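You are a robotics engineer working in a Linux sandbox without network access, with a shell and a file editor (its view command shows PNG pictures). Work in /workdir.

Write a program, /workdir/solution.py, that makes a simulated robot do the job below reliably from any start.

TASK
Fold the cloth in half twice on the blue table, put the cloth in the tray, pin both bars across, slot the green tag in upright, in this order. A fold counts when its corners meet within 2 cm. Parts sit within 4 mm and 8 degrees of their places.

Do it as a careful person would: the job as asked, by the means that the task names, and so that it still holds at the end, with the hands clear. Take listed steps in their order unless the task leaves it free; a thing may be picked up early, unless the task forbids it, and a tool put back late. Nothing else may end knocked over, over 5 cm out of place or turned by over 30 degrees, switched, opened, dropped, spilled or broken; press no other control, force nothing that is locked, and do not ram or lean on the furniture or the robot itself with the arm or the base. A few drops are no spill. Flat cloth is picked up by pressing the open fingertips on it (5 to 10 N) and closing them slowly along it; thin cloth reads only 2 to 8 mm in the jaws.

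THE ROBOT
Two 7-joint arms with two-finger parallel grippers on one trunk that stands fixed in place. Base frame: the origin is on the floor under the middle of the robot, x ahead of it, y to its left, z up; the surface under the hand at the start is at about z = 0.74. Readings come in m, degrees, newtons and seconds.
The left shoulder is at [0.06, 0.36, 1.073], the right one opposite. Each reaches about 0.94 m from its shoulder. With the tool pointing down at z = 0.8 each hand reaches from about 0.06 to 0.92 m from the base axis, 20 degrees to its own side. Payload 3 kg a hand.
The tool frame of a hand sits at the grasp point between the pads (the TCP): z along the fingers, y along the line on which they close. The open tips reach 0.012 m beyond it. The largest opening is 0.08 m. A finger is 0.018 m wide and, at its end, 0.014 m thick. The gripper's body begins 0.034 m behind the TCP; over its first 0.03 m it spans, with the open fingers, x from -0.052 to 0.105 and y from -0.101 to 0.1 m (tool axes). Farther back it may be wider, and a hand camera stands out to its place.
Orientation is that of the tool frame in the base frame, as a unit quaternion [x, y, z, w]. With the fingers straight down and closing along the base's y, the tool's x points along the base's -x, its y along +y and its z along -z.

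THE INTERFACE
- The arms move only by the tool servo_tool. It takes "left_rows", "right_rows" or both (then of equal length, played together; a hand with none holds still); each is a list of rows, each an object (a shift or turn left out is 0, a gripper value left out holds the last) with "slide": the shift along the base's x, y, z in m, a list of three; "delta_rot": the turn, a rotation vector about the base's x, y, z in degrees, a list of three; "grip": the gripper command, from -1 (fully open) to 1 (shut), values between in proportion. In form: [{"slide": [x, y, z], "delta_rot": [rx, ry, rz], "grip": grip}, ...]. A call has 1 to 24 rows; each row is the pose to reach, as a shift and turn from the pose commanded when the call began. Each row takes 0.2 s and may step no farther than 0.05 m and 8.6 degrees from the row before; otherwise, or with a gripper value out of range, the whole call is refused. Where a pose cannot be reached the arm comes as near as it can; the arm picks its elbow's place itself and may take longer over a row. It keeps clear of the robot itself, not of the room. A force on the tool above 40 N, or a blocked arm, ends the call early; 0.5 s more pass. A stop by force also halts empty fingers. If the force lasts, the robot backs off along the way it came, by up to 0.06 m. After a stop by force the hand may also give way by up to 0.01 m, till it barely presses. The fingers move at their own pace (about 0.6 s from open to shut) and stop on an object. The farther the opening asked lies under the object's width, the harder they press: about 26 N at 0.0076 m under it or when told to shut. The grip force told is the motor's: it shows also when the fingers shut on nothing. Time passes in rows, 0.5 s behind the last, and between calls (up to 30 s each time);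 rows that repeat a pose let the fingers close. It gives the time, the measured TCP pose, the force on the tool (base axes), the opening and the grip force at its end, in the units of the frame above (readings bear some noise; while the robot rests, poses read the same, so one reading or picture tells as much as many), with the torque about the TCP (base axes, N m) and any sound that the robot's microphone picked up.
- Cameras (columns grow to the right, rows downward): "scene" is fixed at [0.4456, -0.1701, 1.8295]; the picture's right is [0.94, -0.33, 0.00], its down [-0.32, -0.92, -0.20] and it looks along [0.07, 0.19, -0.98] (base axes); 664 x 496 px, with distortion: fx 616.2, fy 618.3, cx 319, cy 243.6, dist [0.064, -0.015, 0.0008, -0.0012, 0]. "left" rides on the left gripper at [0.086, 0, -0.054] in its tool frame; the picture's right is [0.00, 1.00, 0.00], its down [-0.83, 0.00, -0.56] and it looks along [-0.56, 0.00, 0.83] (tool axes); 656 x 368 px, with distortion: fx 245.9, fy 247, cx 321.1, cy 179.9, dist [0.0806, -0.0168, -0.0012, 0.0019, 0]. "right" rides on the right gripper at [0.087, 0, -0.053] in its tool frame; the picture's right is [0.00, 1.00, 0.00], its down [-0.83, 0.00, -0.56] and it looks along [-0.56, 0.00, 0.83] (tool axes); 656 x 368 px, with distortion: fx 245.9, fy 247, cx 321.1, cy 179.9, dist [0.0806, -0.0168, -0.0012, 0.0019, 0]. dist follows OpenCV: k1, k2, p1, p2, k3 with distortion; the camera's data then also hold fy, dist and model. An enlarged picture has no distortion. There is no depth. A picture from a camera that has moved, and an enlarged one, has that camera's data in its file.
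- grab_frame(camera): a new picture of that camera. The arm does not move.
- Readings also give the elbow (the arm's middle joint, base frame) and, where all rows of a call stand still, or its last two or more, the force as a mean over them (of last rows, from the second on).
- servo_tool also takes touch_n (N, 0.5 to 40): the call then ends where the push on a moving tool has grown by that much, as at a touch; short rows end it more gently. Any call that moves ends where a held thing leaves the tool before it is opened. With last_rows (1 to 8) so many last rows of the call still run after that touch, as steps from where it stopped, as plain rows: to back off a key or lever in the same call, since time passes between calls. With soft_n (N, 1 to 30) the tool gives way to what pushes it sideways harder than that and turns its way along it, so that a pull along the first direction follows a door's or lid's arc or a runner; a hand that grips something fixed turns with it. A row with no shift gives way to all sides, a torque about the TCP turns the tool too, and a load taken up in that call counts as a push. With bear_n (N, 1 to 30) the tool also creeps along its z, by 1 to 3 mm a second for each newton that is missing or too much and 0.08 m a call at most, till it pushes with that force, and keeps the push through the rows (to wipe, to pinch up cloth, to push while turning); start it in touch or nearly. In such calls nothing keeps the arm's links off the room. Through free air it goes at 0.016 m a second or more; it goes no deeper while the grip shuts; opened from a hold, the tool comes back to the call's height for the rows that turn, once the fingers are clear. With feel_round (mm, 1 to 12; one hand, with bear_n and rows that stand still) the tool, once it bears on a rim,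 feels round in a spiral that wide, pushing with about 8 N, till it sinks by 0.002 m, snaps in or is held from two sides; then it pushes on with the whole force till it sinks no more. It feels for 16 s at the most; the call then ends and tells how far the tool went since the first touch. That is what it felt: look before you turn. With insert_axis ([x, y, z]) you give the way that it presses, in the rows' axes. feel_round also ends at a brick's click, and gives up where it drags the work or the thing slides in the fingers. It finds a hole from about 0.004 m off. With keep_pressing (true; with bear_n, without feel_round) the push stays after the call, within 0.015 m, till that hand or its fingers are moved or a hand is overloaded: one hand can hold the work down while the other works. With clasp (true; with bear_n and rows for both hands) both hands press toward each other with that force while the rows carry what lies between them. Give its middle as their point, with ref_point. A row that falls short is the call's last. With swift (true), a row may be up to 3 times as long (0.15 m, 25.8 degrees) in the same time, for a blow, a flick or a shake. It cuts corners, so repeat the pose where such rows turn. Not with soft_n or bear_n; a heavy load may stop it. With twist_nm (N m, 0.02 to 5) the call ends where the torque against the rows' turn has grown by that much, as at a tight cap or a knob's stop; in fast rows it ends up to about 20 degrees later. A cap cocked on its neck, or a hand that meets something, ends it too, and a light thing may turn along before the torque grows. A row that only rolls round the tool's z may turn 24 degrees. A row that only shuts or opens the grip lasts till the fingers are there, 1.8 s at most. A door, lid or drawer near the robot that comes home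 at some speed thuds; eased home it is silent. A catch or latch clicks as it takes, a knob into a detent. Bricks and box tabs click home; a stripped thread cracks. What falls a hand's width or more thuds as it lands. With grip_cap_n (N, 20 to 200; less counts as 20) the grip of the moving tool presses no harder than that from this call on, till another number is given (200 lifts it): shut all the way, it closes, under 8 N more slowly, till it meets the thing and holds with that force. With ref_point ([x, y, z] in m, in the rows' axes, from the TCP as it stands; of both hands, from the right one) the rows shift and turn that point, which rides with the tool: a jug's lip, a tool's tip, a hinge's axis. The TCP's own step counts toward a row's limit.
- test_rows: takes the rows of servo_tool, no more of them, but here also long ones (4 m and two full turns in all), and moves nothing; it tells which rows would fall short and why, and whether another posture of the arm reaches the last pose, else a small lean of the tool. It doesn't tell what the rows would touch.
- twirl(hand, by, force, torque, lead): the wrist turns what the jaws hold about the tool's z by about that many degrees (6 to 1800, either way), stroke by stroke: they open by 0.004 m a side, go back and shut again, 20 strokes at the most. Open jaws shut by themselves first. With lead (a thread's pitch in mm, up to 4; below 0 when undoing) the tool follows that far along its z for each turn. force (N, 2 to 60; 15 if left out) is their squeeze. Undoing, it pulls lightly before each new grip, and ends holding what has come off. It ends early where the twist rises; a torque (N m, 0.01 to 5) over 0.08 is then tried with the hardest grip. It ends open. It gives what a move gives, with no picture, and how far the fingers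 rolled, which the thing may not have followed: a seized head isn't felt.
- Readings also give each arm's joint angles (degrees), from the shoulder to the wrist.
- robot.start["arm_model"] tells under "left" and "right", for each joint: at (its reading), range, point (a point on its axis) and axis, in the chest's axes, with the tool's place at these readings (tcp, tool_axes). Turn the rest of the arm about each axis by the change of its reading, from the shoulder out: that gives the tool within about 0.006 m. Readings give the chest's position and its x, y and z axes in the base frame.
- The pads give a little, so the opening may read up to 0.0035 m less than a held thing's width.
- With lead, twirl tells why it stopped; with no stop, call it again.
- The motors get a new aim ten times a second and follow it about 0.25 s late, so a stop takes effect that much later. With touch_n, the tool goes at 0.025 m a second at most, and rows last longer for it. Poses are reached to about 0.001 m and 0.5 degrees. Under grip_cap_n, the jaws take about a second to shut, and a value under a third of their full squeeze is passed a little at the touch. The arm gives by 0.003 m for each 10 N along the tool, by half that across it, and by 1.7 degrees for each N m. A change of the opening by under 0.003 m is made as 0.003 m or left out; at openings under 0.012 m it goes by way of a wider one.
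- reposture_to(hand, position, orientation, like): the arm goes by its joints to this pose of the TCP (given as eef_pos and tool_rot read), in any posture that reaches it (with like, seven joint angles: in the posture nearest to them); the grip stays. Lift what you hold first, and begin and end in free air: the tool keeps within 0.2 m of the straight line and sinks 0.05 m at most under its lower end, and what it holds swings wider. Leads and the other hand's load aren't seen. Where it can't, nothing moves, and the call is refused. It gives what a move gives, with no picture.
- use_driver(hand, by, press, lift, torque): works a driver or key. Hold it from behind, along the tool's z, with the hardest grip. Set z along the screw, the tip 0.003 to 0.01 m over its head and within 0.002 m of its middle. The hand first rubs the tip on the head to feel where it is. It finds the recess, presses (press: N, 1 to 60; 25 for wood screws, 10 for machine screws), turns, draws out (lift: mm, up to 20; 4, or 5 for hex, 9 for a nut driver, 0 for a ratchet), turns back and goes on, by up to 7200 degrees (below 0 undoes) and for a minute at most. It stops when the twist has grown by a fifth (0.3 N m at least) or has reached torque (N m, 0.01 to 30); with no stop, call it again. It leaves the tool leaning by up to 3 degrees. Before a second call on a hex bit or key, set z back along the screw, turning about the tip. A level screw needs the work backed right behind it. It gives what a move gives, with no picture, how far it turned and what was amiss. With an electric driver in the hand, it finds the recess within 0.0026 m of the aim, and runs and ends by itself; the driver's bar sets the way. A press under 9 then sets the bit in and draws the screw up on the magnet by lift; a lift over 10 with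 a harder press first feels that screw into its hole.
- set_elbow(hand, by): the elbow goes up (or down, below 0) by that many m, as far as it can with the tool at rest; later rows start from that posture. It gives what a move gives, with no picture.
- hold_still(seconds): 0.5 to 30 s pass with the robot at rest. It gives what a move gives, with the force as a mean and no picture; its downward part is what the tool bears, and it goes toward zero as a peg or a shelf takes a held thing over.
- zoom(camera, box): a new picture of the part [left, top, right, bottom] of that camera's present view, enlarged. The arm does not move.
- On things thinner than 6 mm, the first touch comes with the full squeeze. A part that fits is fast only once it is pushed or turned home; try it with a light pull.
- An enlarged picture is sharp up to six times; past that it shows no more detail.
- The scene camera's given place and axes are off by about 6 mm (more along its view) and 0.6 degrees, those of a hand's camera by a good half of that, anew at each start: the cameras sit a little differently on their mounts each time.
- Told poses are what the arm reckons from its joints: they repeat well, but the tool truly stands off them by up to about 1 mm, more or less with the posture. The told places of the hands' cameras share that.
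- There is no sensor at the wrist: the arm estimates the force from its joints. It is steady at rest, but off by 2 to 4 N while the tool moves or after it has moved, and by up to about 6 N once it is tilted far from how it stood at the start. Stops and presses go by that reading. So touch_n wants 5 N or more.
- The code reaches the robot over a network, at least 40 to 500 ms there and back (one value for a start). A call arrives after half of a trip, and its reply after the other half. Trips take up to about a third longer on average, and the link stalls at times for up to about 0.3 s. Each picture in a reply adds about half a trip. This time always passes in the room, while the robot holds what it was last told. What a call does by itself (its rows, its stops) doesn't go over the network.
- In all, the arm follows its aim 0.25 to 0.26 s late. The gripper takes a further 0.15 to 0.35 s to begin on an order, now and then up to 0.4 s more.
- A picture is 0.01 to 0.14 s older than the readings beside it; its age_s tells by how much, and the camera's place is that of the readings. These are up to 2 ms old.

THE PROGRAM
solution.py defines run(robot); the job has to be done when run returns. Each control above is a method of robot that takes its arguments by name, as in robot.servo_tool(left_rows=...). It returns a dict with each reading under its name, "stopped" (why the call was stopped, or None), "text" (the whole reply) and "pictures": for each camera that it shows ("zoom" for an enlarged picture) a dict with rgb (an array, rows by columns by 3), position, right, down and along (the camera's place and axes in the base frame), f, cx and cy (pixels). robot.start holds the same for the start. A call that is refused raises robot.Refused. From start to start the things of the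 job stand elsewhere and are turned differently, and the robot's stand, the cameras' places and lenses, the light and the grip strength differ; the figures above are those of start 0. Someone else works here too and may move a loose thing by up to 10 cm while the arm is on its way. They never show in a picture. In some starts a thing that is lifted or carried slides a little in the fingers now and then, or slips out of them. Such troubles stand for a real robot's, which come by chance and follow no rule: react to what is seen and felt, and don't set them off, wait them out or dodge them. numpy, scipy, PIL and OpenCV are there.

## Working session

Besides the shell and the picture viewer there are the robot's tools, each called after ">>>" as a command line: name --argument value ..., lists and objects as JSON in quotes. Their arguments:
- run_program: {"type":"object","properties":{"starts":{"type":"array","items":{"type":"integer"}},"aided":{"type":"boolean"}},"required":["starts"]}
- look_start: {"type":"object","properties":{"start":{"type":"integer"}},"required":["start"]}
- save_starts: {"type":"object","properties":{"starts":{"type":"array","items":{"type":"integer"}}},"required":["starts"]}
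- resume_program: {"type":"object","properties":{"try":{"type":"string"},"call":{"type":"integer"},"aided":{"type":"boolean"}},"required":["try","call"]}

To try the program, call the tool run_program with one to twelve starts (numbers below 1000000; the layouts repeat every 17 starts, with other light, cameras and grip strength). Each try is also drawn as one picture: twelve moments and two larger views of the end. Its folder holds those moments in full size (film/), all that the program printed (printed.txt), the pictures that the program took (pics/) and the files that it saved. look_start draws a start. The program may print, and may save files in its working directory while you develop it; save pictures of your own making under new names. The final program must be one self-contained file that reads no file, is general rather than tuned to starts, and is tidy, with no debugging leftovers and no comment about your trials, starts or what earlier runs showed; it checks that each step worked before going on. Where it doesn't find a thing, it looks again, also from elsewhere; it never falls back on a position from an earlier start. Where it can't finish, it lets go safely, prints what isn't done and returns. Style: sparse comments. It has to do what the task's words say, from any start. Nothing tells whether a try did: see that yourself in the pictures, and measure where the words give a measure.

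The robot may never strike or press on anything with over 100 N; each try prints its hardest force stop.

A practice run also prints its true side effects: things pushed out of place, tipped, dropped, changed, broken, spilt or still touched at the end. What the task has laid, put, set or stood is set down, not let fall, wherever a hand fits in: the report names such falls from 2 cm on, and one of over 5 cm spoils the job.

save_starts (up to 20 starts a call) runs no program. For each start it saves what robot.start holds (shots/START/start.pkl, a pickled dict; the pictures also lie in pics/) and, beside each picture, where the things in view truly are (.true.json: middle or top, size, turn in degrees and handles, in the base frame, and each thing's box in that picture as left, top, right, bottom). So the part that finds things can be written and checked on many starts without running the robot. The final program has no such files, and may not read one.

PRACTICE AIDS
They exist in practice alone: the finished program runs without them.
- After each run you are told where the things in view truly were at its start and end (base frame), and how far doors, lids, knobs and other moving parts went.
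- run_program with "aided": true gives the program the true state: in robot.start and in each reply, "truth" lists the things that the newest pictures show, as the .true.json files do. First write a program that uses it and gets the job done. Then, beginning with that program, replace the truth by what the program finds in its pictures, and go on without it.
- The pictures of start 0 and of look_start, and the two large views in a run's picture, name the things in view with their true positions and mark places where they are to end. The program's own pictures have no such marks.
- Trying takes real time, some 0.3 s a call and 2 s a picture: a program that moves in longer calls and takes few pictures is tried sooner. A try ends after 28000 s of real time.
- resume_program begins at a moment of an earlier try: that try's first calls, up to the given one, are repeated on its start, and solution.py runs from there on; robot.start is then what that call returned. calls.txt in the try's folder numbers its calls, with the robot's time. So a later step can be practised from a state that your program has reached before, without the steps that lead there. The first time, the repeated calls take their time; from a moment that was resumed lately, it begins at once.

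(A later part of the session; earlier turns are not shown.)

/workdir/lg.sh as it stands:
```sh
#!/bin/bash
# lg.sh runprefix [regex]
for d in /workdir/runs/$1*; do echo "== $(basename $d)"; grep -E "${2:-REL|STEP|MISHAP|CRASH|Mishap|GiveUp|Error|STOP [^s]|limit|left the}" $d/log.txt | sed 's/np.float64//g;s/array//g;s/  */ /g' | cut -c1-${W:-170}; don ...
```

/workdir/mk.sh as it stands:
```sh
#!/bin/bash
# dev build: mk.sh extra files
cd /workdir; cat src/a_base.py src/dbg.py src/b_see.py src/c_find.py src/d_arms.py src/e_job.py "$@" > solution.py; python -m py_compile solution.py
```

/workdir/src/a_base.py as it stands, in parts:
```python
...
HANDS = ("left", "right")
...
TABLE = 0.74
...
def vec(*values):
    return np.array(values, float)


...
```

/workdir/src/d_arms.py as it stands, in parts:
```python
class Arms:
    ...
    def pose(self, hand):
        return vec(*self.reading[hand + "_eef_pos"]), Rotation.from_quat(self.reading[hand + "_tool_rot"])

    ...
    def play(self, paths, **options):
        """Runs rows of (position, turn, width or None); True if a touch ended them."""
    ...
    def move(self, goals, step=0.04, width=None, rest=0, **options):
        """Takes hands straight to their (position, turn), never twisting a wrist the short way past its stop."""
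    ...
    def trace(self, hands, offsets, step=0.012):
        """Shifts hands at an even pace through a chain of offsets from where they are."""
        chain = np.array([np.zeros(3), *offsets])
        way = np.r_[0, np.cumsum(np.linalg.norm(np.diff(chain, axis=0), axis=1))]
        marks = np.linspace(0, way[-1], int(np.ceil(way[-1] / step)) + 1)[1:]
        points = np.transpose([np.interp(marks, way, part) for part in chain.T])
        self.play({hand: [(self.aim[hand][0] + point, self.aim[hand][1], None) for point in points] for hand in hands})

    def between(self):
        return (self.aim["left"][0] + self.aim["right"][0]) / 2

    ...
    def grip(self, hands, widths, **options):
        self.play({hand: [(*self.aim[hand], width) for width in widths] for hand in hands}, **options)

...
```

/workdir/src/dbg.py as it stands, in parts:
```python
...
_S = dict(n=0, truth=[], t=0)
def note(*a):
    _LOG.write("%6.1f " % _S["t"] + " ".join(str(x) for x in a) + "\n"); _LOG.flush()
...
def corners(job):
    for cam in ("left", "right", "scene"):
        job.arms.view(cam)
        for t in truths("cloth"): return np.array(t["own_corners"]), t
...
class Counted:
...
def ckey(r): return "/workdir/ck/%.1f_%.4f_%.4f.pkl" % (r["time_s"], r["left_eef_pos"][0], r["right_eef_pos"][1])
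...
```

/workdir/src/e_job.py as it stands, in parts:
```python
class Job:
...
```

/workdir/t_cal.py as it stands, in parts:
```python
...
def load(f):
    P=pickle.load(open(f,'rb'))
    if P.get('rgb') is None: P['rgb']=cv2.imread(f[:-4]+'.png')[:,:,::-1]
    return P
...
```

```bash
cd /workdir; for d in runs/04[5-9]* runs/05*; do n=$(cat $d/log.txt $d/printed.txt 2>/dev/null | grep -c "REL"); echo -n "$d $n; "; done; echo; ls runs/058_start0 | head -30; grep -h REL runs/05[6-9]*/*.txt runs/060*/*.txt | cut -c1-150 | tail -90
```

```text
runs/045_start17 20; runs/046_start17 12; runs/047_start17 8; runs/048_start17 10; runs/049_start17 12; runs/050_start17 8; runs/051_start0 12; runs/051_start2 12; runs/052_start0 12; runs/053_start0 22; runs/054_start0 21; runs/055_start0 22; runs/056_start0 24; runs/057_start0 18; runs/058_start0 24; runs/059_start0 29; 
05_weight.pkl
05_weight.png
06_held.pkl
06_held.png
10_free.pkl
10_free.png
15_free.pkl
15_free.png
19_tray.pkl
19_tray.png
22_tray.pkl
22_tray.png
24_off.pkl
24_off.png
26_end.pkl
26_end.png
calls.txt
film
film.png
log.txt
pics
printed.txt
solution.py
REL  hang1 L [-3. 13.] R [-3. 11.] mean [ 550. -140.  761.] top 0.889 w 2.5 2.3
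REL   over L [-2. 11.] R [ 1. 10.] mean [ 505. -141.  742.] top 0.771 w 39.5 40.3
REL F [-1.6  0.8  1.5]
REL bars [([0.406, -0.131, 0.748], 180.0), ([0.467, -0.131, 0.767], 180.0)]
REL span 0.15375
REL   held splay  22 a   1 t   3 | delta -24 e   3 s  10 | u 134 len 151 GAP 313 w 25.6 21.5 top 0.771
REL   hang splay  19 a  -1 t   6 | delta -24 e  -1 s   8 | u 121 len 157 flare 47 w 25.5 21.5 top 0.958
REL  table splay  28 a  -4 t   7 | delta   6 e  -3 s   0 | u 126 len 128 GAP 36 w 25.5 21.5 top 0.773
REL   free splay  28 a  -4 t   7 | delta   9 e  -2 s   0 | u 125 len 130 GAP 36 w 46.4 45.4 top 0.768
REL bars [([0.582, -0.141, 0.75], -89.0), ([0.582, -0.083, 0.77], -87.0)]
REL  again splay  26 a  -3 t   9 | delta   3 e  -7 s   6 | u 123 len 131 GAP 35 w 26.4 21.5 top 0.771
REL   hang splay   6 a   4 t   9 | delta -27 e   0 s   9 | u 122 len 158 flare 34 w 25.8 21.5 top 0.964
REL  table splay  12 a   1 t  11 | delta -16 e   1 s   1 | u 135 len 124 GAP 27 w 26.2 21.5 top 0.774
REL   free splay  13 a   1 t  10 | delta -14 e   2 s   0 | u 134 len 124 GAP 27 w 46.4 45.4 top 0.773
REL bars [([0.581, -0.141, 0.75], -90.0), ([0.59, -0.082, 0.769], -83.0)]
REL  again splay  16 a   1 t  10 | delta -18 e   2 s   0 | u 137 len 122 GAP 31 w 25.5 21.5 top 0.773
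REL   hang splay -13 a  -6 t   7 | delta -27 e  -7 s  11 | u 122 len 158 flare 28 w 25.5 21.5 top 0.988
REL [(0.04, 0.025), (0.13, 0.812)]
REL   tray splay  -7 a  -7 t   7 | delta  -5 e -13 s  -0 | u 123 len 84 GAP 20 w 25.5 21.5 top 0.843
REL   hang splay -23 a  -3 t   3 | delta -24 e  -4 s  10 | u 120 len 160 flare 29 w 25.5 21.5 top 0.956
REL [(0.055, 0.025), (0.14, 0.812)]
REL   tray splay -15 a  -6 t   6 | delta  -9 e -10 s   2 | u 119 len 83 GAP 24 w 25.5 21.7 top 0.849
REL    off splay -16 a  -5 t   5 | delta  -6 e -11 s   1 | u 108 len 51 GAP 23 w 21.5 21.5 top 0.848
REL out [[-2.0, -8.0, 1.0], [-8.0, 2.0, 0.0], [-1.0, 13.0, -3.0], [12.0, -8.0, 2.0]] [0.4703 0.2808 0.748 ] [0.552, 0.221, 0.751] 0.781 GAP 25
REL  hang1 L [-2. 13.] R [-4. 11.] mean [ 548. -149.  761.] top 0.889 w 2.5 2.3
REL   over L [-1. 11.] R [1. 9.] mean [ 504. -149.  742.] top 0.771 w 39.5 40.3
REL span 0.13849999999999996
REL   hang splay  11 a  -7 t   2 | delta -38 e  -6 s  12 | u 117 len 162 flare 53 w 25.5 21.5 top 0.976
REL elbow [0.0539, -0.41, 1.3959] None [0.     0.0005 0.0001]
REL   hang splay   6 a  -6 t   3 | delta -37 e  -6 s  12 | u 115 len 162 flare 47 w 25.3 21.5 top 0.975
REL [(0.05, 0.025, 0, 0), (0.135, 0.812, 0, 0)]
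REL  table splay   9 a  -7 t   5 | delta -14 e  -8 s   5 | u 117 len 100 GAP 27 w 25.3 21.5 top 0.825
REL   hang splay   2 a  -5 t   1 | delta -36 e  -5 s  12 | u 115 len 162 flare 44 w 25.3 21.5 top 0.976
REL [(0.05, 0.025, 0, 0), (0.135, 0.812, 0, 8)]
REL  table splay   4 a  -4 t   2 | delta  -9 e  -8 s   5 | u 127 len 92 GAP 19 w 25.3 21.5 top 0.825
REL   hang splay   1 a  -5 t  -1 | delta -37 e  -5 s  12 | u 116 len 162 flare 46 w 25.5 21.5 top 0.976
REL [(0.05, 0.025, 0, 0), (0.135, 0.812, 0.025, 0)]
REL  table splay  10 a  -7 t  -2 | delta  -6 e  -8 s   5 | u 95 len 111 GAP 22 w 25.3 21.5 top 0.825
REL   hang splay  -0 a  -4 t  -1 | delta -37 e  -5 s  12 | u 115 len 162 flare 43 w 25.3 21.5 top 0.976
REL [(0.05, 0.025, 0, 0), (0.135, 0.812, 0, -8)]
REL  table splay   6 a  -7 t  -1 | delta  -8 e  -7 s   6 | u 101 len 107 GAP 20 w 25.3 21.5 top 0.825
REL   hang splay   0 a  -4 t  -1 | delta -37 e  -5 s  12 | u 115 len 162 flare 43 w 25.3 21.5 top 0.976
REL [(0.05, 0.025, 0, 0), (0.135, 0.812, -0.025, 0)]
REL  table splay  -2 a  -2 t   3 | delta -12 e  -6 s   4 | u 135 len 90 GAP 18 w 25.3 21.5 top 0.825
REL   hang splay  -1 a  -5 t  -1 | delta -37 e  -5 s  12 | u 115 len 162 flare 49 w 25.3 21.5 top 0.976
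REL [(0.05, 0.025, 0.025, 0), (0.135, 0.812, 0.025, 0)]
REL  table splay  10 a  -3 t  -2 | delta -18 e  -5 s   5 | u 113 len 103 GAP 27 w 25.3 21.5 top 0.825
REL   hang splay  -1 a  -4 t  -0 | delta -37 e  -5 s  13 | u 116 len 162 flare 47 w 25.3 21.5 top 0.977
REL [(0.05, 0.025, -0.025, 0), (0.135, 0.812, -0.025, 0)]
REL  table splay  -6 a  -5 t   2 | delta  -3 e  -7 s   3 | u 120 len 99 GAP 12 w 25.3 21.5 top 0.825
REL   hang splay  -1 a  -4 t  -1 | delta -36 e  -5 s  12 | u 116 len 162 flare 47 w 25.3 21.5 top 0.977
REL [(0.035, 0.025, 0, 0), (0.12, 0.812, 0, 0)]
REL  table splay   3 a  -4 t   1 | delta  -9 e  -7 s   3 | u 117 len 95 GAP 17 w 25.3 21.5 top 0.825
REL   hang splay   6 a  -6 t   3 | delta -37 e  -6 s  12 | u 116 len 162 flare 47 w 25.3 21.5 top 0.975
REL   hang splay   0 a  -4 t   2 | delta -31 e  -5 s  12 | u 115 len 162 flare 40 w 25.5 21.5 top 0.975
REL -10 [(0.04, 0.025), (0.125, 0.812)]
REL  table splay   5 a  -7 t   1 | delta  -8 e  -8 s   5 | u 115 len 92 GAP 20 w 25.5 21.5 top 0.825
REL   hang splay   1 a  -1 t   1 | delta -26 e  -4 s  11 | u 116 len 161 flare 34 w 25.3 21.5 top 0.976
REL -20 [(0.04, 0.025), (0.125, 0.812)]
REL  table splay   6 a  -5 t   1 | delta -10 e  -8 s   6 | u 117 len 89 GAP 21 w 25.5 21.5 top 0.826
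REL   hang splay   0 a  -4 t  -1 | delta -37 e  -5 s  12 | u 115 len 162 flare 44 w 25.3 21.5 top 0.976
REL 0 [(0.02, 0.025), (0.11, 0.812)]
REL  table splay   3 a  -4 t   1 | delta   5 e  -8 s   3 | u 116 len 97 GAP 13 w 25.3 21.5 top 0.825
REL   hang splay   1 a  -1 t  -1 | delta -32 e  -5 s  12 | u 115 len 162 flare 39 w 25.3 21.5 top 0.976
REL -10 [(0.025, 0.025), (0.115, 0.812)]
REL  table splay   5 a  -4 t   0 | delta  -1 e -11 s   4 | u 117 len 91 GAP 16 w 25.5 21.5 top 0.825
REL   hang splay   1 a  -1 t  -1 | delta -29 e  -5 s  12 | u 115 len 161 flare 36 w 25.3 21.5 top 0.975
REL -15 [(0.05, 0.025), (0.14, 0.812)]
REL  table splay   6 a  -4 t  -1 | delta -15 e  -8 s   5 | u 117 len 95 GAP 26 w 25.3 21.5 top 0.825
REL   hang splay   0 a  -1 t  -1 | delta -31 e  -5 s  13 | u 116 len 162 flare 38 w 25.3 21.5 top 0.975
REL -12 30
REL  table splay   5 a  -2 t   0 | delta -12 e  -7 s   6 | u 121 len 122 GAP 21 w 25.3 21.5 top 0.781
REL   free splay   5 a  -2 t   1 | delta -13 e  -8 s   6 | u 106 len 123 GAP 22 w 50.3 21.5 top 0.781
REL slide 0.00435000000000001
REL pushed splay   1 a  -0 t   1 | delta -13 e  -7 s   7 | u 125 len 112 GAP 20 w 50.3 21.5 top 0.778
REL  hang0 splay  10 a  -4 t  -5 | delta -37 e  -5 s  11 | u 113 len 165 flare 38 w 25.6 21.5 top 0.973
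REL   hang splay   9 a  -4 t  -3 | delta -31 e  -5 s  11 | u 114 len 165 flare 33 w 25.6 21.5 top 0.974
REL -12 20
REL  table splay  10 a  -3 t  -1 | delta -11 e  -7 s   6 | u 116 len 123 GAP 22 w 25.6 21.5 top 0.777
REL   free splay   9 a  -3 t  -1 | delta -10 e  -7 s   5 | u 100 len 125 GAP 22 w 49.6 21.5 top 0.779
REL slide -0.00039999999999999064
REL pushed splay   7 a  -2 t   0 | delta -11 e  -7 s   6 | u 122 len 113 GAP 20 w 49.6 21.5 top 0.776
REL  hang0 splay  11 a  -6 t  -5 | delta -36 e  -6 s  11 | u 112 len 166 flare 34 w 26.2 21.5 top 0.972
REL   hang splay  10 a  -7 t  -6 | delta -30 e  -7 s  11 | u 111 len 166 flare 36 w 26.2 21.5 top 0.972
REL -12 25
REL  table splay   9 a  -5 t  -2 | delta -13 e  -8 s   7 | u 113 len 125 GAP 24 w 25.6 21.5 top 0.774
REL   free splay   8 a  -4 t  -1 | delta -11 e  -7 s   6 | u 98 len 125 GAP 22 w 49.6 21.5 top 0.778
REL slide -0.0031499999999999896
REL pushed splay   6 a  -3 t  -0 | delta -13 e  -8 s   6 | u 121 len 114 GAP 22 w 49.6 21.5 top 0.777
REL  hang0 splay  20 a  -6 t   1 | delta -34 e  -4 s   8 | u 108 len 171 flare 40 w 26.2 21.5 top 0.971
```

```bash
cd /workdir; cat > dev/x0.py <<'E'


def restore(robot):
    import glob
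    robot = Counted(robot); job = Job(robot)
    f = min(glob.glob(ckey(robot.start).split("_")[0] + "_*"), key=lambda f: np.abs(np.array(f[:-4].split("_")[1:], float) - np.array(ckey(robot.start)[:-4].split("_")[1:], float)).sum())
    name, state, arms = pickle.load(open(f, "rb")); job.__dict__.update(state); job.arms.__dict__.update(arms); note("RESUMED", name)
    return job
def tips(job, name, pic=True, floor=TABLE):
    if pic: k, t = corners(job)
    else:
        t = [t for t in job.arms.reading["truth"] if t["name"] == "cloth"][0]; k = np.array(t["own_corners"])
    k = k[[3, 0, 1, 2]]; r = job.arms.pose("right")[0]; h = job.hanging["right"][0]
    gap = max(np.linalg.norm(k[i] - k[j]) for i in range(4) for j in range(i)) * 1000
    f = lambda a: " ".join("%4.0f" % (x * 1000) for x in a)
    note("REL %-7s" % name, "rod", f([r[0] - h[0], r[1] - h[1], r[2] - floor]), "| x", f(k[:, 0] - h[0]), "| u", f(k[:, 1] - h[1]), "| z", f(k[:, 2] - floor), "| GAP %.0f" % gap, "p%d" % _S["n"] if pic else "")
    return k
def path(job, *pts, step=0.012, floor=TABLE):
    """points (x, h) or (x, y, h) in mm, from the hanging place and the floor"""
    arms = job.arms; m = (job.hanging["left"][0] + job.hanging["right"][0]) / 2
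    pts = [(p[0], 0, p[1]) if len(p) == 2 else p for p in pts]
    arms.trace(HANDS, [vec(m[0] + x / 1000, m[1] + y / 1000, floor + h / 1000) - arms.between() for x, y, h in pts], step)
def up(job):
    arms = job.arms
    arms.move({hand: (position + vec(0.09, 0, -0.085), turn) for hand, (position, turn) in job.hanging.items()}, step=0.016)
    arms.move(job.hanging, step=0.016, rest=3)
E
cat > dev/x1.py <<'E'
def run(robot):
    job = restore(robot); T = lambda n, p=True: tips(job, n, p)
    T("hang")
    for x, h in ((0, 190), (30, 172), (60, 168), (100, 168)):
        path(job, (x, h)); T("nopic", False); T("drag")
    for x, h in ((90, 168), (90, 155), (105, 138), (130, 115), (175, 72)):
        path(job, (x, h)); T("lay")
    up(job); T("hang")
    for x, h in ((0, 190), (60, 160), (130, 130), (130, 150), (130, 165), (120, 165), (120, 153), (135, 138), (205, 72)):
        path(job, (x, h)); T("deep")
    up(job); T("hang")
E
./mk.sh dev/x0.py dev/x1.py
```

```text
(no output)
```

>>> resume_program --try "074_start4" --call 88 --aided true

```text
start 4: the program ran to its end; ended at 217 s after 43 calls; force stops 0; side effects: ks bar is still touched; ticking is still touched; picture: runs/075_start4/film.png
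truly, at the start (base frame, m): cloth middle [0.523, -0.036, 0.741], its own corners [[0.398, 0.158, 0.741], [0.38, -0.202, 0.742], [0.639, -0.224, 0.741], [0.657, 0.135, 0.741]], 100% lying open; blue table top [0.649, 0.415, 0.74], turned -90.0 degrees; tray top [0.545, 0.315, 0.744], turned -90.0 degrees; keeper bar middle [0.705, -0.045, 0.748], turned -92.0 degrees; keeper bar middle [0.76, -0.064, 0.748], turned -92.0 degrees; green tag middle [0.705, 0.13, 0.78], turned -90.0 degrees; tray middle [0.539, 0.315, 0.767], turned -90.0 degrees; swatch pad middle [0.6, 0.515, 0.752], turned -180.0 degrees; binding roll middle [0.46, 0.515, 0.756], turned 90.0 degrees; leaflet middle [0.843, 0.425, 0.873], turned -90.0 degrees; red tag middle [0.765, 0.13, 0.78], turned -90.0 degrees; brown mailer right inner wall middle [0.52, 0.614, 0.741], turned to 0.0 degrees (shut 90.0, open 0.0); brown mailer right wall top middle [0.52, 0.645, 0.741], turned to 0.0 degrees (shut 90.0, open 0.0); brown mailer right outer wall middle [0.52, 0.678, 0.741], turned to 0.0 degrees (shut 90.0, open 0.0); brown mailer right back ear middle [0.611, 0.682, 0.741], turned to 0.0 degrees (shut 90.0, open 0.0); label roll middle [0.898, -0.18, 0.76], turned 90.0 degrees
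truly, at the end (base frame, m): cloth middle [0.422, 0.018, 0.89], its own corners [[0.395, 0.068, 0.813], [0.429, 0.078, 0.79], [0.434, 0.087, 0.788], [0.396, 0.064, 0.825]], 10% lying open; blue table top [0.649, 0.415, 0.74], turned -90.0 degrees; tray top [0.545, 0.315, 0.744], turned -90.0 degrees; keeper bar middle [0.419, -0.023, 0.957], turned -90.0 degrees; keeper bar middle [0.76, -0.064, 0.748], turned -92.0 degrees; green tag middle [0.705, 0.13, 0.78], turned -90.0 degrees; tray middle [0.539, 0.315, 0.767], turned -90.0 degrees; red tag middle [0.765, 0.13, 0.78], turned -90.0 degrees
truly, parts that move: brown mailer right inner wall turns from 90 (shut) to 0 (open) degrees: 0 at the start, 0 to 0 on the way, 0 at the end; brown mailer right wall top turns from 90 (shut) to 0 (open) degrees: 0 at the start, 0 to 0 on the way, 0 at the end; brown mailer right outer wall turns from 90 (shut) to 0 (open) degrees: 0 at the start, 0 to 0 on the way, 0 at the end; brown mailer right back ear turns from 90 (shut) to 0 (open) degrees: 0 at the start, 0 to 0 on the way, 0 at the end
```

```bash
cd /workdir; ./lg.sh 075
```

```text
== 075_start4
 0.0 REL hang rod -0 -0 224 | x -22 -23 15 20 | u 174 177 183 197 | z 85 72 49 47 | GAP 61 p1
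 178.3 REL nopic rod -0 0 191 | x -24 -25 14 19 | u 174 178 184 197 | z 51 39 15 13 | GAP 62 
 178.3 REL drag rod -0 0 191 | x -22 -23 14 18 | u 174 177 183 196 | z 51 38 15 13 | GAP 59 p2
 179.8 REL nopic rod 30 0 173 | x 7 6 37 42 | u 174 177 175 195 | z 33 20 1 1 | GAP 52 
 179.8 REL drag rod 30 0 173 | x 7 6 37 42 | u 174 177 175 195 | z 33 20 1 1 | GAP 52 p3
 181.4 REL nopic rod 60 -0 169 | x 39 40 41 47 | u 174 178 178 197 | z 29 16 1 1 | GAP 37 
 181.4 REL drag rod 60 -0 169 | x 36 35 42 46 | u 174 178 179 197 | z 29 16 1 1 | GAP 38 p4
 183.1 REL nopic rod 100 0 168 | x 78 78 75 77 | u 174 179 179 197 | z 29 16 1 1 | GAP 36 
 183.1 REL drag rod 100 0 168 | x 75 73 75 77 | u 173 178 179 197 | z 29 16 1 1 | GAP 37 p5
 184.3 REL lay rod 90 -0 169 | x 70 70 75 77 | u 174 178 180 197 | z 28 15 1 1 | GAP 36 p6
 185.7 REL lay rod 90 0 155 | x 67 67 75 77 | u 174 176 180 197 | z 16 3 3 1 | GAP 29 p7
 187.0 REL lay rod 104 1 139 | x 71 65 75 77 | u 173 174 180 197 | z 5 1 3 1 | GAP 26 p8
 188.6 REL lay rod 130 -0 115 | x 68 65 75 77 | u 172 174 180 197 | z 6 4 3 1 | GAP 27 p9
 190.8 REL lay rod 175 -0 73 | x 66 65 74 77 | u 169 175 181 197 | z 5 4 3 1 | GAP 30 p10
 196.0 REL hang rod 0 0 225 | x -25 -27 14 12 | u 173 176 183 196 | z 85 73 49 47 | GAP 58 p11
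 197.6 REL deep rod -0 -0 190 | x -24 -25 12 11 | u 173 177 184 196 | z 51 38 15 13 | GAP 57 p12
 199.7 REL deep rod 60 0 161 | x 30 28 37 46 | u 172 176 181 196 | z 21 9 1 1 | GAP 35 p13
 202.0 REL deep rod 130 0 130 | x 77 67 55 62 | u 172 175 178 193 | z 7 4 3 1 | GAP 26 p14
 203.4 REL deep rod 130 0 150 | x 101 95 84 90 | u 172 175 177 193 | z 12 4 2 1 | GAP 26 p15
 204.7 REL deep rod 130 -0 165 | x 104 103 100 105 | u 172 176 179 193 | z 26 13 1 1 | GAP 33 p16
 205.9 REL deep rod 120 -0 165 | x 100 100 100 105 | u 173 176 180 193 | z 25 12 1 1 | GAP 32 p17
 207.3 REL deep rod 120 -0 153 | x 97 96 100 105 | u 173 176 180 193 | z 13 1 3 1 | GAP 25 p18
 208.7 REL deep rod 135 0 138 | x 99 96 100 105 | u 173 178 180 193 | z 4 1 3 1 | GAP 21 p19
 211.4 REL deep rod 205 -0 73 | x 99 97 101 106 | u 172 179 180 193 | z 6 3 3 1 | GAP 23 p20
 217.0 REL hang rod 0 -0 225 | x -23 -25 9 10 | u 173 178 187 195 | z 85 73 50 48 | GAP 54 p21
```

```bash
cd /workdir; cat > dev/x1.py <<'E'
def run(robot):
    job = restore(robot); T = lambda n, p=False: tips(job, n, p)
    T("hang", True)
    def trial(name, *legs):
        note("REL", name)
        for leg in legs:
            path(job, *leg); T("")
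        up(job); T("hang")
    trial("side +40", [(0, -40, 190), (40, -40, 166), (70, -40, 164)], [(80, 0, 164)], [(75, 0, 153), (90, 0, 138)], [(160, 0, 72)])
    trial("side +40 during descent", [(0, -40, 190), (40, -40, 166), (70, -40, 164)], [(70, 0, 153)], [(85, 10, 138)], [(155, 10, 72)])
    trial("deep diag", [(0, -60, 190), (50, -60, 160), (110, 0, 130)], [(110, 10, 160)], [(100, 10, 153), (115, 10, 138)], [(185, 10, 72)])
    trial("deep diag -", [(0, 40, 190), (50, 40, 160), (110, -20, 130)], [(110, -20, 160)], [(100, -20, 153), (115, -20, 138)], [(185, -20, 72)])
    arms = job.arms
    note("REL shake y")
    for i in range(2):
        arms.play({h: [(arms.aim[h][0] + 0.012 * s * Y, arms.aim[h][1], None) for s in (1, -1, 1, -1, 1, -1, 0, 0, 0, 0, 0)] for h in HANDS}); T("hang")
    note("REL reclamp")
    arms.grip(["left"], [0.045, 0.045, 0.045]); T("open", True)
    arms.play({h: [(arms.aim[h][0] + 0.012 * s * Y, arms.aim[h][1], None) for s in (1, -1, 1, -1, 1, -1, 0, 0, 0, 0, 0)] for h in HANDS}); T("shaken")
    arms.grip(["left"], [0.032, 0.028, 0]); T("hang")
E
./mk.sh dev/x0.py dev/x1.py
```

```text
(no output)
```

>>> resume_program --try "074_start4" --call 88 --aided true

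```text
start 4: the program ran to its end; ended at 245 s after 31 calls; force stops 0; side effects: ks bar is still touched; ticking is still touched; picture: runs/076_start4/film.png
truly, at the start (base frame, m): cloth middle [0.523, -0.036, 0.741], its own corners [[0.398, 0.158, 0.741], [0.38, -0.202, 0.742], [0.639, -0.224, 0.741], [0.657, 0.135, 0.741]], 100% lying open; blue table top [0.649, 0.415, 0.74], turned -90.0 degrees; tray top [0.545, 0.315, 0.744], turned -90.0 degrees; keeper bar middle [0.705, -0.045, 0.748], turned -92.0 degrees; keeper bar middle [0.76, -0.064, 0.748], turned -92.0 degrees; green tag middle [0.705, 0.13, 0.78], turned -90.0 degrees; tray middle [0.539, 0.315, 0.767], turned -90.0 degrees; swatch pad middle [0.6, 0.515, 0.752], turned -180.0 degrees; binding roll middle [0.46, 0.515, 0.756], turned 90.0 degrees; leaflet middle [0.843, 0.425, 0.873], turned -90.0 degrees; red tag middle [0.765, 0.13, 0.78], turned -90.0 degrees; brown mailer right inner wall middle [0.52, 0.614, 0.741], turned to 0.0 degrees (shut 90.0, open 0.0); brown mailer right wall top middle [0.52, 0.645, 0.741], turned to 0.0 degrees (shut 90.0, open 0.0); brown mailer right outer wall middle [0.52, 0.678, 0.741], turned to 0.0 degrees (shut 90.0, open 0.0); brown mailer right back ear middle [0.611, 0.682, 0.741], turned to 0.0 degrees (shut 90.0, open 0.0); label roll middle [0.898, -0.18, 0.76], turned 90.0 degrees
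truly, at the end (base frame, m): cloth middle [0.42, 0.021, 0.889], its own corners [[0.387, 0.068, 0.812], [0.438, 0.077, 0.788], [0.443, 0.09, 0.785], [0.389, 0.066, 0.823]], 10% lying open; blue table top [0.649, 0.415, 0.74], turned -90.0 degrees; tray top [0.545, 0.315, 0.744], turned -90.0 degrees; keeper bar middle [0.419, -0.023, 0.957], turned -90.0 degrees; keeper bar middle [0.76, -0.064, 0.748], turned -92.0 degrees; green tag middle [0.705, 0.13, 0.78], turned -90.0 degrees; tray middle [0.539, 0.315, 0.767], turned -90.0 degrees; red tag middle [0.765, 0.13, 0.78], turned -90.0 degrees
truly, parts that move: brown mailer right inner wall turns from 90 (shut) to 0 (open) degrees: 0 at the start, 0 to 0 on the way, 0 at the end; brown mailer right wall top turns from 90 (shut) to 0 (open) degrees: 0 at the start, 0 to 0 on the way, 0 at the end; brown mailer right outer wall turns from 90 (shut) to 0 (open) degrees: 0 at the start, 0 to 0 on the way, 0 at the end; brown mailer right back ear turns from 90 (shut) to 0 (open) degrees: 0 at the start, 0 to 0 on the way, 0 at the end
```

```bash
cd /workdir; ./lg.sh 076
```

```text
== 076_start4
 0.0 REL hang rod -0 -0 224 | x -22 -23 15 20 | u 174 177 183 197 | z 85 72 49 47 | GAP 61 p1
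 0.0 REL side +40
 179.9 REL rod 70 -40 165 | x 50 53 42 47 | u 134 138 139 156 | z 25 12 1 1 | GAP 33 
 181.4 REL rod 80 0 165 | x 55 55 43 43 | u 173 177 172 185 | z 25 12 1 1 | GAP 29 
 182.6 REL rod 90 0 139 | x 56 59 44 44 | u 172 179 172 185 | z 4 4 3 1 | GAP 18 
 185.1 REL rod 160 -0 73 | x 60 63 48 48 | u 174 180 174 187 | z 5 4 2 1 | GAP 18 
 190.1 REL hang rod 0 -0 225 | x -22 -22 9 7 | u 173 173 185 196 | z 85 72 49 47 | GAP 53 
 190.1 REL side +40 during descent
 193.0 REL rod 70 -40 165 | x 46 46 39 44 | u 134 134 143 156 | z 25 12 1 1 | GAP 33 
 194.4 REL rod 70 -0 154 | x 41 37 25 28 | u 172 171 166 178 | z 15 5 2 1 | GAP 21 
 195.5 REL rod 85 10 139 | x 44 37 23 25 | u 180 177 169 181 | z 8 5 2 1 | GAP 24 
 198.0 REL rod 155 10 72 | x 59 50 34 36 | u 183 181 176 187 | z 6 4 3 1 | GAP 26 
 202.8 REL hang rod 0 -0 225 | x -23 -23 15 27 | u 174 174 186 200 | z 86 73 50 48 | GAP 68 
 202.8 REL deep diag
 207.2 REL rod 111 -1 131 | x 56 46 33 37 | u 168 165 163 175 | z 8 5 1 1 | GAP 25 
 208.6 REL rod 110 10 161 | x 81 79 67 72 | u 183 182 185 197 | z 22 10 1 1 | GAP 27 
 209.8 REL rod 115 10 139 | x 84 82 67 72 | u 185 186 186 197 | z 7 4 1 1 | GAP 18 
 212.5 REL rod 185 10 73 | x 85 85 71 76 | u 185 189 188 198 | z 6 4 1 1 | GAP 17 
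 217.6 REL hang rod 0 -0 225 | x -21 -22 14 24 | u 175 177 186 201 | z 86 74 51 48 | GAP 64 
 217.6 REL deep diag -
 221.7 REL rod 110 -20 131 | x 68 61 59 71 | u 159 162 176 188 | z 6 4 1 1 | GAP 30 
 223.0 REL rod 110 -20 160 | x 85 84 72 80 | u 154 155 164 176 | z 22 10 1 1 | GAP 31 
 224.3 REL rod 115 -21 139 | x 85 87 72 80 | u 154 159 164 176 | z 4 4 1 1 | GAP 23 
 226.7 REL rod 185 -20 73 | x 84 87 73 80 | u 156 161 165 176 | z 5 5 1 1 | GAP 21 
 231.9 REL hang rod 0 0 224 | x -22 -23 9 7 | u 175 175 187 197 | z 86 74 50 48 | GAP 53 
 231.9 REL shake y
 234.8 REL hang rod 0 -0 225 | x -23 -25 12 11 | u 174 175 186 197 | z 86 74 50 48 | GAP 56 
 237.7 REL hang rod 0 -0 225 | x -24 -25 15 14 | u 174 175 186 197 | z 86 74 50 47 | GAP 59 
 237.7 REL reclamp
 239.3 REL open rod 0 -0 225 | x -28 -30 12 12 | u 174 175 186 194 | z 83 71 48 45 | GAP 59 p2
 242.5 REL shaken rod -0 -0 225 | x -30 -30 13 13 | u 174 175 185 195 | z 83 72 48 44 | GAP 62 
 244.9 REL hang rod 0 -0 225 | x -29 -30 19 26 | u 175 177 186 199 | z 83 72 48 45 | GAP 71 
```

```bash
cd /workdir; cat > crop.py <<'E'
import sys,cv2,numpy as np
out,cols,box,sc=sys.argv[1],int(sys.argv[2]),[int(x) for x in sys.argv[3].split(',')],float(sys.argv[4])
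ims=[]
for f in sys.argv[5:]:
    i=cv2.imread(f)[box[1]:box[3],box[0]:box[2]]; i=cv2.resize(i,None,fx=sc,fy=sc,interpolation=cv2.INTER_CUBIC); cv2.putText(i,f[-22:-4],(2,12),0,0.45,(0,0,255),1); ims.append(i)
while len(ims)%cols: ims.append(ims[0]*0)
cv2.imwrite(out,np.vstack([np.hstack(ims[r:r+cols]) for r in range(0,len(ims),cols)]))
E
python crop.py view/a.png 3 140,10,420,190 1.8 runs/075_start4/0{01,03,05,07,08,09,10,14,20}_l.png
```

```text
(no output)
```

View /workdir/view/a.png

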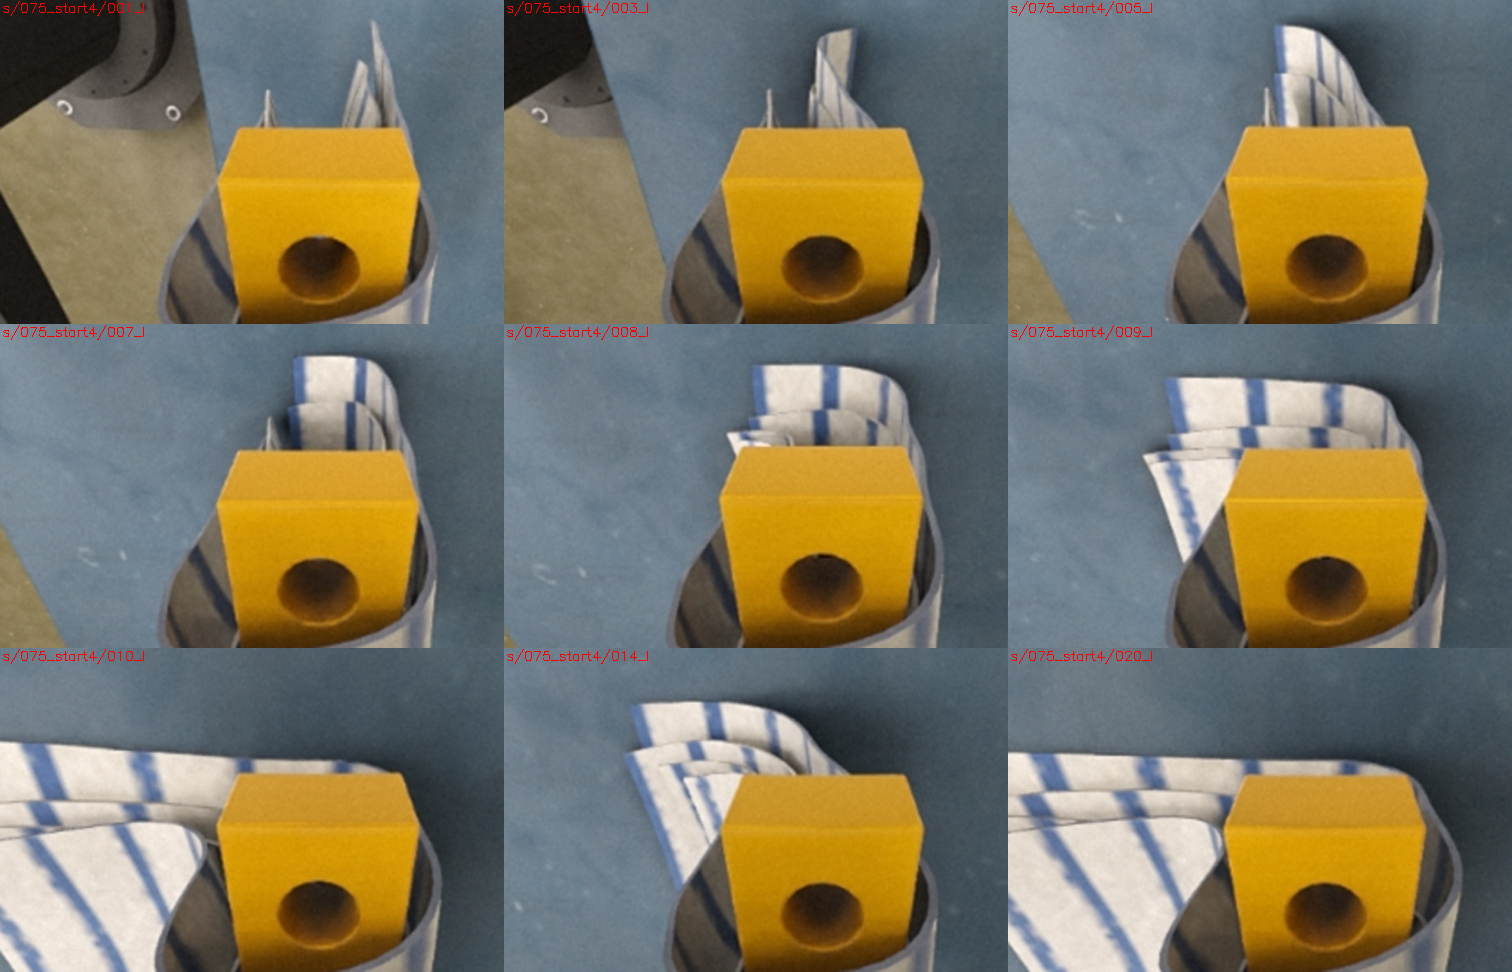

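```bash
cd /workdir; W=260 ./lg.sh 074_start2 "." | tail -32 | cut -c1-330; grep -n "joint angles" runs/074_start2/calls.txt | head -2; tail -3 runs/074_start2/calls.txt | cut -c1-400
```

```text
 143.3 mv r [ 745.2 -334.9 754.1] w33.4 F[1.0, 1.6, 1.7] 
 144.8 mv r [ 745.8 -334.8 754.6] w21.7 F[0.7, 1.9, 0.9] 
 144.8 pic 016_r
 144.8 hole score 0.5
 144.8 in hand [ 2. -0.5 -0. ]
 144.8 HELD keeper bar [84.8 -0.1 -6.6] yaw 0.0 tilt 0 [0.74, 0.756]
 147.3 mv r [ 745.7 -334.2 794.2] w21.7 F[1.7, 0.5, -0.7] 
 151.1 mv r [ 357.8 -230.4 793.8] w21.6 F[2.4, 0.7, 0.0] 
 152.2 mv r [ 357.8 -230.1 784.3] w21.6 F[0.1, 0.6, 0.7] 
 154.5 mv r [ 358.5 -229.9 755.5] w21.7 F[0.6, 0.9, 3.6] 
 155.9 mv r [ 358.1 -230.7 754.4] w39.8 F[1.7, 0.4, 0.9] 
 158.2 mv r [ 357.8 -230.3 860.1] w39.8 F[0.8, 1.0, -0.8] 
 159.3 mv r [ 357.5 -229.9 880. ] w39.8 F[1.1, -0.8, -1.3] 
 161.1 mv r [ 379.2 -234. 899.2] w79.6 F[-1.5, -0.9, -0.7] STOP out of reach
 161.1 STOP ['right hand out of reach, approached as far as the arm can: row 4 (row 4: joint 5, 6 at its end (1 is at the shoulder); short by 0.008 m and 6.0 degrees)'] [[-22.4, 11.3, 49.0, 136.9, 163.7, -32.9, -162.5]]
 161.1 MISHAP lay_out_rod out of reach
 162.2 mv r [ 379. -233.9 899. ] w79.6 F[-1.4, -1.0, -0.6] 
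 163.4 mv l [ 420. 504.9 1048.1] w80.0 F[2.7, 1.5, 0.2] 
 164.5 mv r [ 379.1 -233.9 899.1] w79.6 F[-1.3, -0.8, -0.7] STOP out of reach
 164.5 STOP ['right hand out of reach, approached as far as the arm can: row 1 (row 1: joint 5, 6 at its end (1 is at the shoulder); short by 0.019 m and 6.0 degrees)'] [[-22.5, 11.3, 49.0, 136.9, 163.7, -32.8, -162.4]]
 164.5 MISHAP lay_out_rod out of reach
 165.6 mv r [ 379.1 -233.9 899.1] w79.6 F[-1.2, -0.9, -0.7] 
 165.6 CRASH ^^^^^^^^^^^^^^^^^^^^^^^^^^^^^^^^^^^^^^^^^^^^^^^^^^^^^^^^^^^^^^^^^^^^^^^^^^^^^^^^^
 File "solution.py", line 197, in steps
 note("STEP", name, "call", robot.n); step()
 ~~~~^^
 File "solution.py", line 1022, in <lambda>
 A = lambda n, *h: (n, lambda: job.attempt(getattr(job, n), *h))
 ~~~~~~~~~~~^^^^^^^^^^^^^^^^^^^^^
 File "solution.py", line 617, in attempt
 raise GiveUp(trouble)
<run_path>.GiveUp: out of reach
74 163.4 s servo_tool
75 164.5 s servo_tool
76 165.6 s servo_tool
```

```bash
cd /workdir; cat > dev/x1.py <<'E'
def run(robot):
    job = restore(robot); T = lambda n, p=False: tips(job, n, p)
    T("hang", True)
    def trial(name, *legs):
        note("REL", name)
        for leg in legs:
            path(job, *leg); T("")
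        up(job); T("hang")
    trial("back then side", [(0, 0, 186), (40, 0, 166), (70, 0, 165)], [(50, 0, 158)], [(50, 10, 158)], [(50, 20, 158)], [(50, 30, 158)], [(50, 40, 158)], [(65, 40, 158)], [(65, 40, 153), (80, 40, 138)], [(145, 40, 72)])
    trial("back then side -", [(0, 0, 186), (40, 0, 166), (70, 0, 165)], [(50, 0, 158)], [(50, -10, 158)], [(50, -20, 158)], [(50, -40, 158)], [(50, -20, 158)], [(50, 0, 158)], [(50, 20, 158)])
    trial("side with taut", [(0, 0, 186), (40, 0, 166), (70, 0, 158)], [(75, 10, 158)], [(80, 20, 158)], [(85, 30, 158)], [(60, 30, 158)], [(70, 30, 153), (85, 30, 138)], [(150, 30, 72)])
E
./mk.sh dev/x0.py dev/x1.py
```

```text
(no output)
```

>>> resume_program --try "074_start4" --call 88 --aided true

```text
start 4: the program ran to its end; ended at 223 s after 31 calls; force stops 0; side effects: ks bar is still touched; ticking is still touched; picture: runs/077_start4/film.png
truly, at the start (base frame, m): cloth middle [0.523, -0.036, 0.741], its own corners [[0.398, 0.158, 0.741], [0.38, -0.202, 0.742], [0.639, -0.224, 0.741], [0.657, 0.135, 0.741]], 100% lying open; blue table top [0.649, 0.415, 0.74], turned -90.0 degrees; tray top [0.545, 0.315, 0.744], turned -90.0 degrees; keeper bar middle [0.705, -0.045, 0.748], turned -92.0 degrees; keeper bar middle [0.76, -0.064, 0.748], turned -92.0 degrees; green tag middle [0.705, 0.13, 0.78], turned -90.0 degrees; tray middle [0.539, 0.315, 0.767], turned -90.0 degrees; swatch pad middle [0.6, 0.515, 0.752], turned -180.0 degrees; binding roll middle [0.46, 0.515, 0.756], turned 90.0 degrees; leaflet middle [0.843, 0.425, 0.873], turned -90.0 degrees; red tag middle [0.765, 0.13, 0.78], turned -90.0 degrees; brown mailer right inner wall middle [0.52, 0.614, 0.741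], turned to 0.0 degrees (shut 90.0, open 0.0); brown mailer right wall top middle [0.52, 0.645, 0.741], turned to 0.0 degrees (shut 90.0, open 0.0); brown mailer right outer wall middle [0.52, 0.678, 0.741], turned to 0.0 degrees (shut 90.0, open 0.0); brown mailer right back ear middle [0.611, 0.682, 0.741], turned to 0.0 degrees (shut 90.0, open 0.0); label roll middle [0.898, -0.18, 0.76], turned 90.0 degrees
truly, at the end (base frame, m): cloth middle [0.42, 0.019, 0.891], its own corners [[0.392, 0.068, 0.814], [0.427, 0.08, 0.791], [0.426, 0.089, 0.789], [0.394, 0.065, 0.826]], 9% lying open; blue table top [0.649, 0.415, 0.74], turned -90.0 degrees; tray top [0.545, 0.315, 0.744], turned -90.0 degrees; keeper bar middle [0.419, -0.023, 0.957], turned -90.0 degrees; keeper bar middle [0.76, -0.064, 0.748], turned -92.0 degrees; green tag middle [0.705, 0.13, 0.78], turned -90.0 degrees; tray middle [0.539, 0.315, 0.767], turned -90.0 degrees; red tag middle [0.765, 0.13, 0.78], turned -90.0 degrees
truly, parts that move: brown mailer right inner wall turns from 90 (shut) to 0 (open) degrees: 0 at the start, 0 to 0 on the way, 0 at the end; brown mailer right wall top turns from 90 (shut) to 0 (open) degrees: 0 at the start, 0 to 0 on the way, 0 at the end; brown mailer right outer wall turns from 90 (shut) to 0 (open) degrees: 0 at the start, 0 to 0 on the way, 0 at the end; brown mailer right back ear turns from 90 (shut) to 0 (open) degrees: 0 at the start, 0 to 0 on the way, 0 at the end
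```

```bash
cd /workdir; ./lg.sh 077
```

```text
== 077_start4
 0.0 REL hang rod -0 -0 224 | x -22 -23 15 20 | u 174 177 183 197 | z 85 72 49 47 | GAP 61 p1
 0.0 REL back then side
 179.7 REL rod 70 0 166 | x 46 47 47 53 | u 174 178 180 198 | z 26 13 1 1 | GAP 35 
 180.7 REL rod 50 -0 158 | x 29 28 46 53 | u 173 177 181 198 | z 19 6 2 1 | GAP 39 
 181.6 REL rod 50 9 158 | x 26 25 35 41 | u 183 187 185 202 | z 19 6 1 1 | GAP 30 
 182.5 REL rod 50 20 158 | x 25 24 24 31 | u 193 197 191 207 | z 19 6 1 1 | GAP 24 
 183.4 REL rod 50 30 158 | x 27 27 17 23 | u 203 207 196 212 | z 18 6 1 1 | GAP 21 
 184.3 REL rod 50 40 158 | x 26 25 14 17 | u 213 217 204 218 | z 19 6 1 1 | GAP 23 
 185.3 REL rod 65 40 158 | x 39 36 23 26 | u 213 216 209 222 | z 19 7 1 1 | GAP 24 
 186.6 REL rod 80 40 139 | x 45 39 24 26 | u 214 217 209 221 | z 7 4 3 1 | GAP 22 
 188.9 REL rod 145 40 72 | x 48 44 29 32 | u 214 218 212 223 | z 6 4 3 1 | GAP 19 
 193.7 REL hang rod 0 0 225 | x -23 -24 8 7 | u 173 176 188 197 | z 85 73 50 48 | GAP 53 
 193.7 REL back then side -
 196.4 REL rod 70 -0 165 | x 45 43 45 47 | u 172 175 184 196 | z 26 13 1 1 | GAP 35 
 197.5 REL rod 50 -0 159 | x 26 24 43 47 | u 173 176 185 196 | z 19 7 2 1 | GAP 36 
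 198.5 REL rod 50 -10 158 | x 26 25 44 49 | u 163 166 179 190 | z 19 6 2 1 | GAP 40 
 199.3 REL rod 50 -19 158 | x 26 25 45 51 | u 153 156 171 181 | z 19 6 2 1 | GAP 42 
 200.4 REL rod 50 -40 159 | x 25 23 43 49 | u 133 136 151 161 | z 19 6 2 1 | GAP 41 
 201.5 REL rod 50 -20 159 | x 27 25 23 27 | u 153 156 160 171 | z 19 6 2 1 | GAP 25 
 202.6 REL rod 50 0 159 | x 24 22 11 14 | u 173 176 170 182 | z 19 6 1 1 | GAP 22 
 203.6 REL rod 50 20 158 | x 24 21 9 11 | u 193 195 188 199 | z 19 7 1 1 | GAP 24 
 208.0 REL hang rod 0 -0 225 | x -22 -23 19 28 | u 173 176 186 200 | z 85 73 50 48 | GAP 68 
 208.0 REL side with taut
 210.7 REL rod 70 0 158 | x 46 44 35 42 | u 173 177 183 199 | z 19 7 1 1 | GAP 32 
 211.5 REL rod 75 9 158 | x 50 49 37 42 | u 182 186 190 203 | z 19 7 1 1 | GAP 29 
 212.4 REL rod 80 20 158 | x 53 53 40 44 | u 192 196 198 209 | z 19 7 1 1 | GAP 26 
 213.3 REL rod 86 30 159 | x 59 58 44 49 | u 202 206 205 217 | z 19 7 1 1 | GAP 25 
 214.6 REL rod 60 30 158 | x 32 30 41 47 | u 203 207 207 218 | z 19 7 1 1 | GAP 28 
 215.8 REL rod 85 30 139 | x 48 45 41 47 | u 204 207 207 218 | z 7 4 1 1 | GAP 15 
 218.1 REL rod 150 30 72 | x 51 47 43 49 | u 205 209 208 219 | z 6 4 3 1 | GAP 15 
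 222.8 REL hang rod 0 -0 225 | x -22 -24 5 4 | u 174 178 189 198 | z 86 74 51 49 | GAP 51 
```

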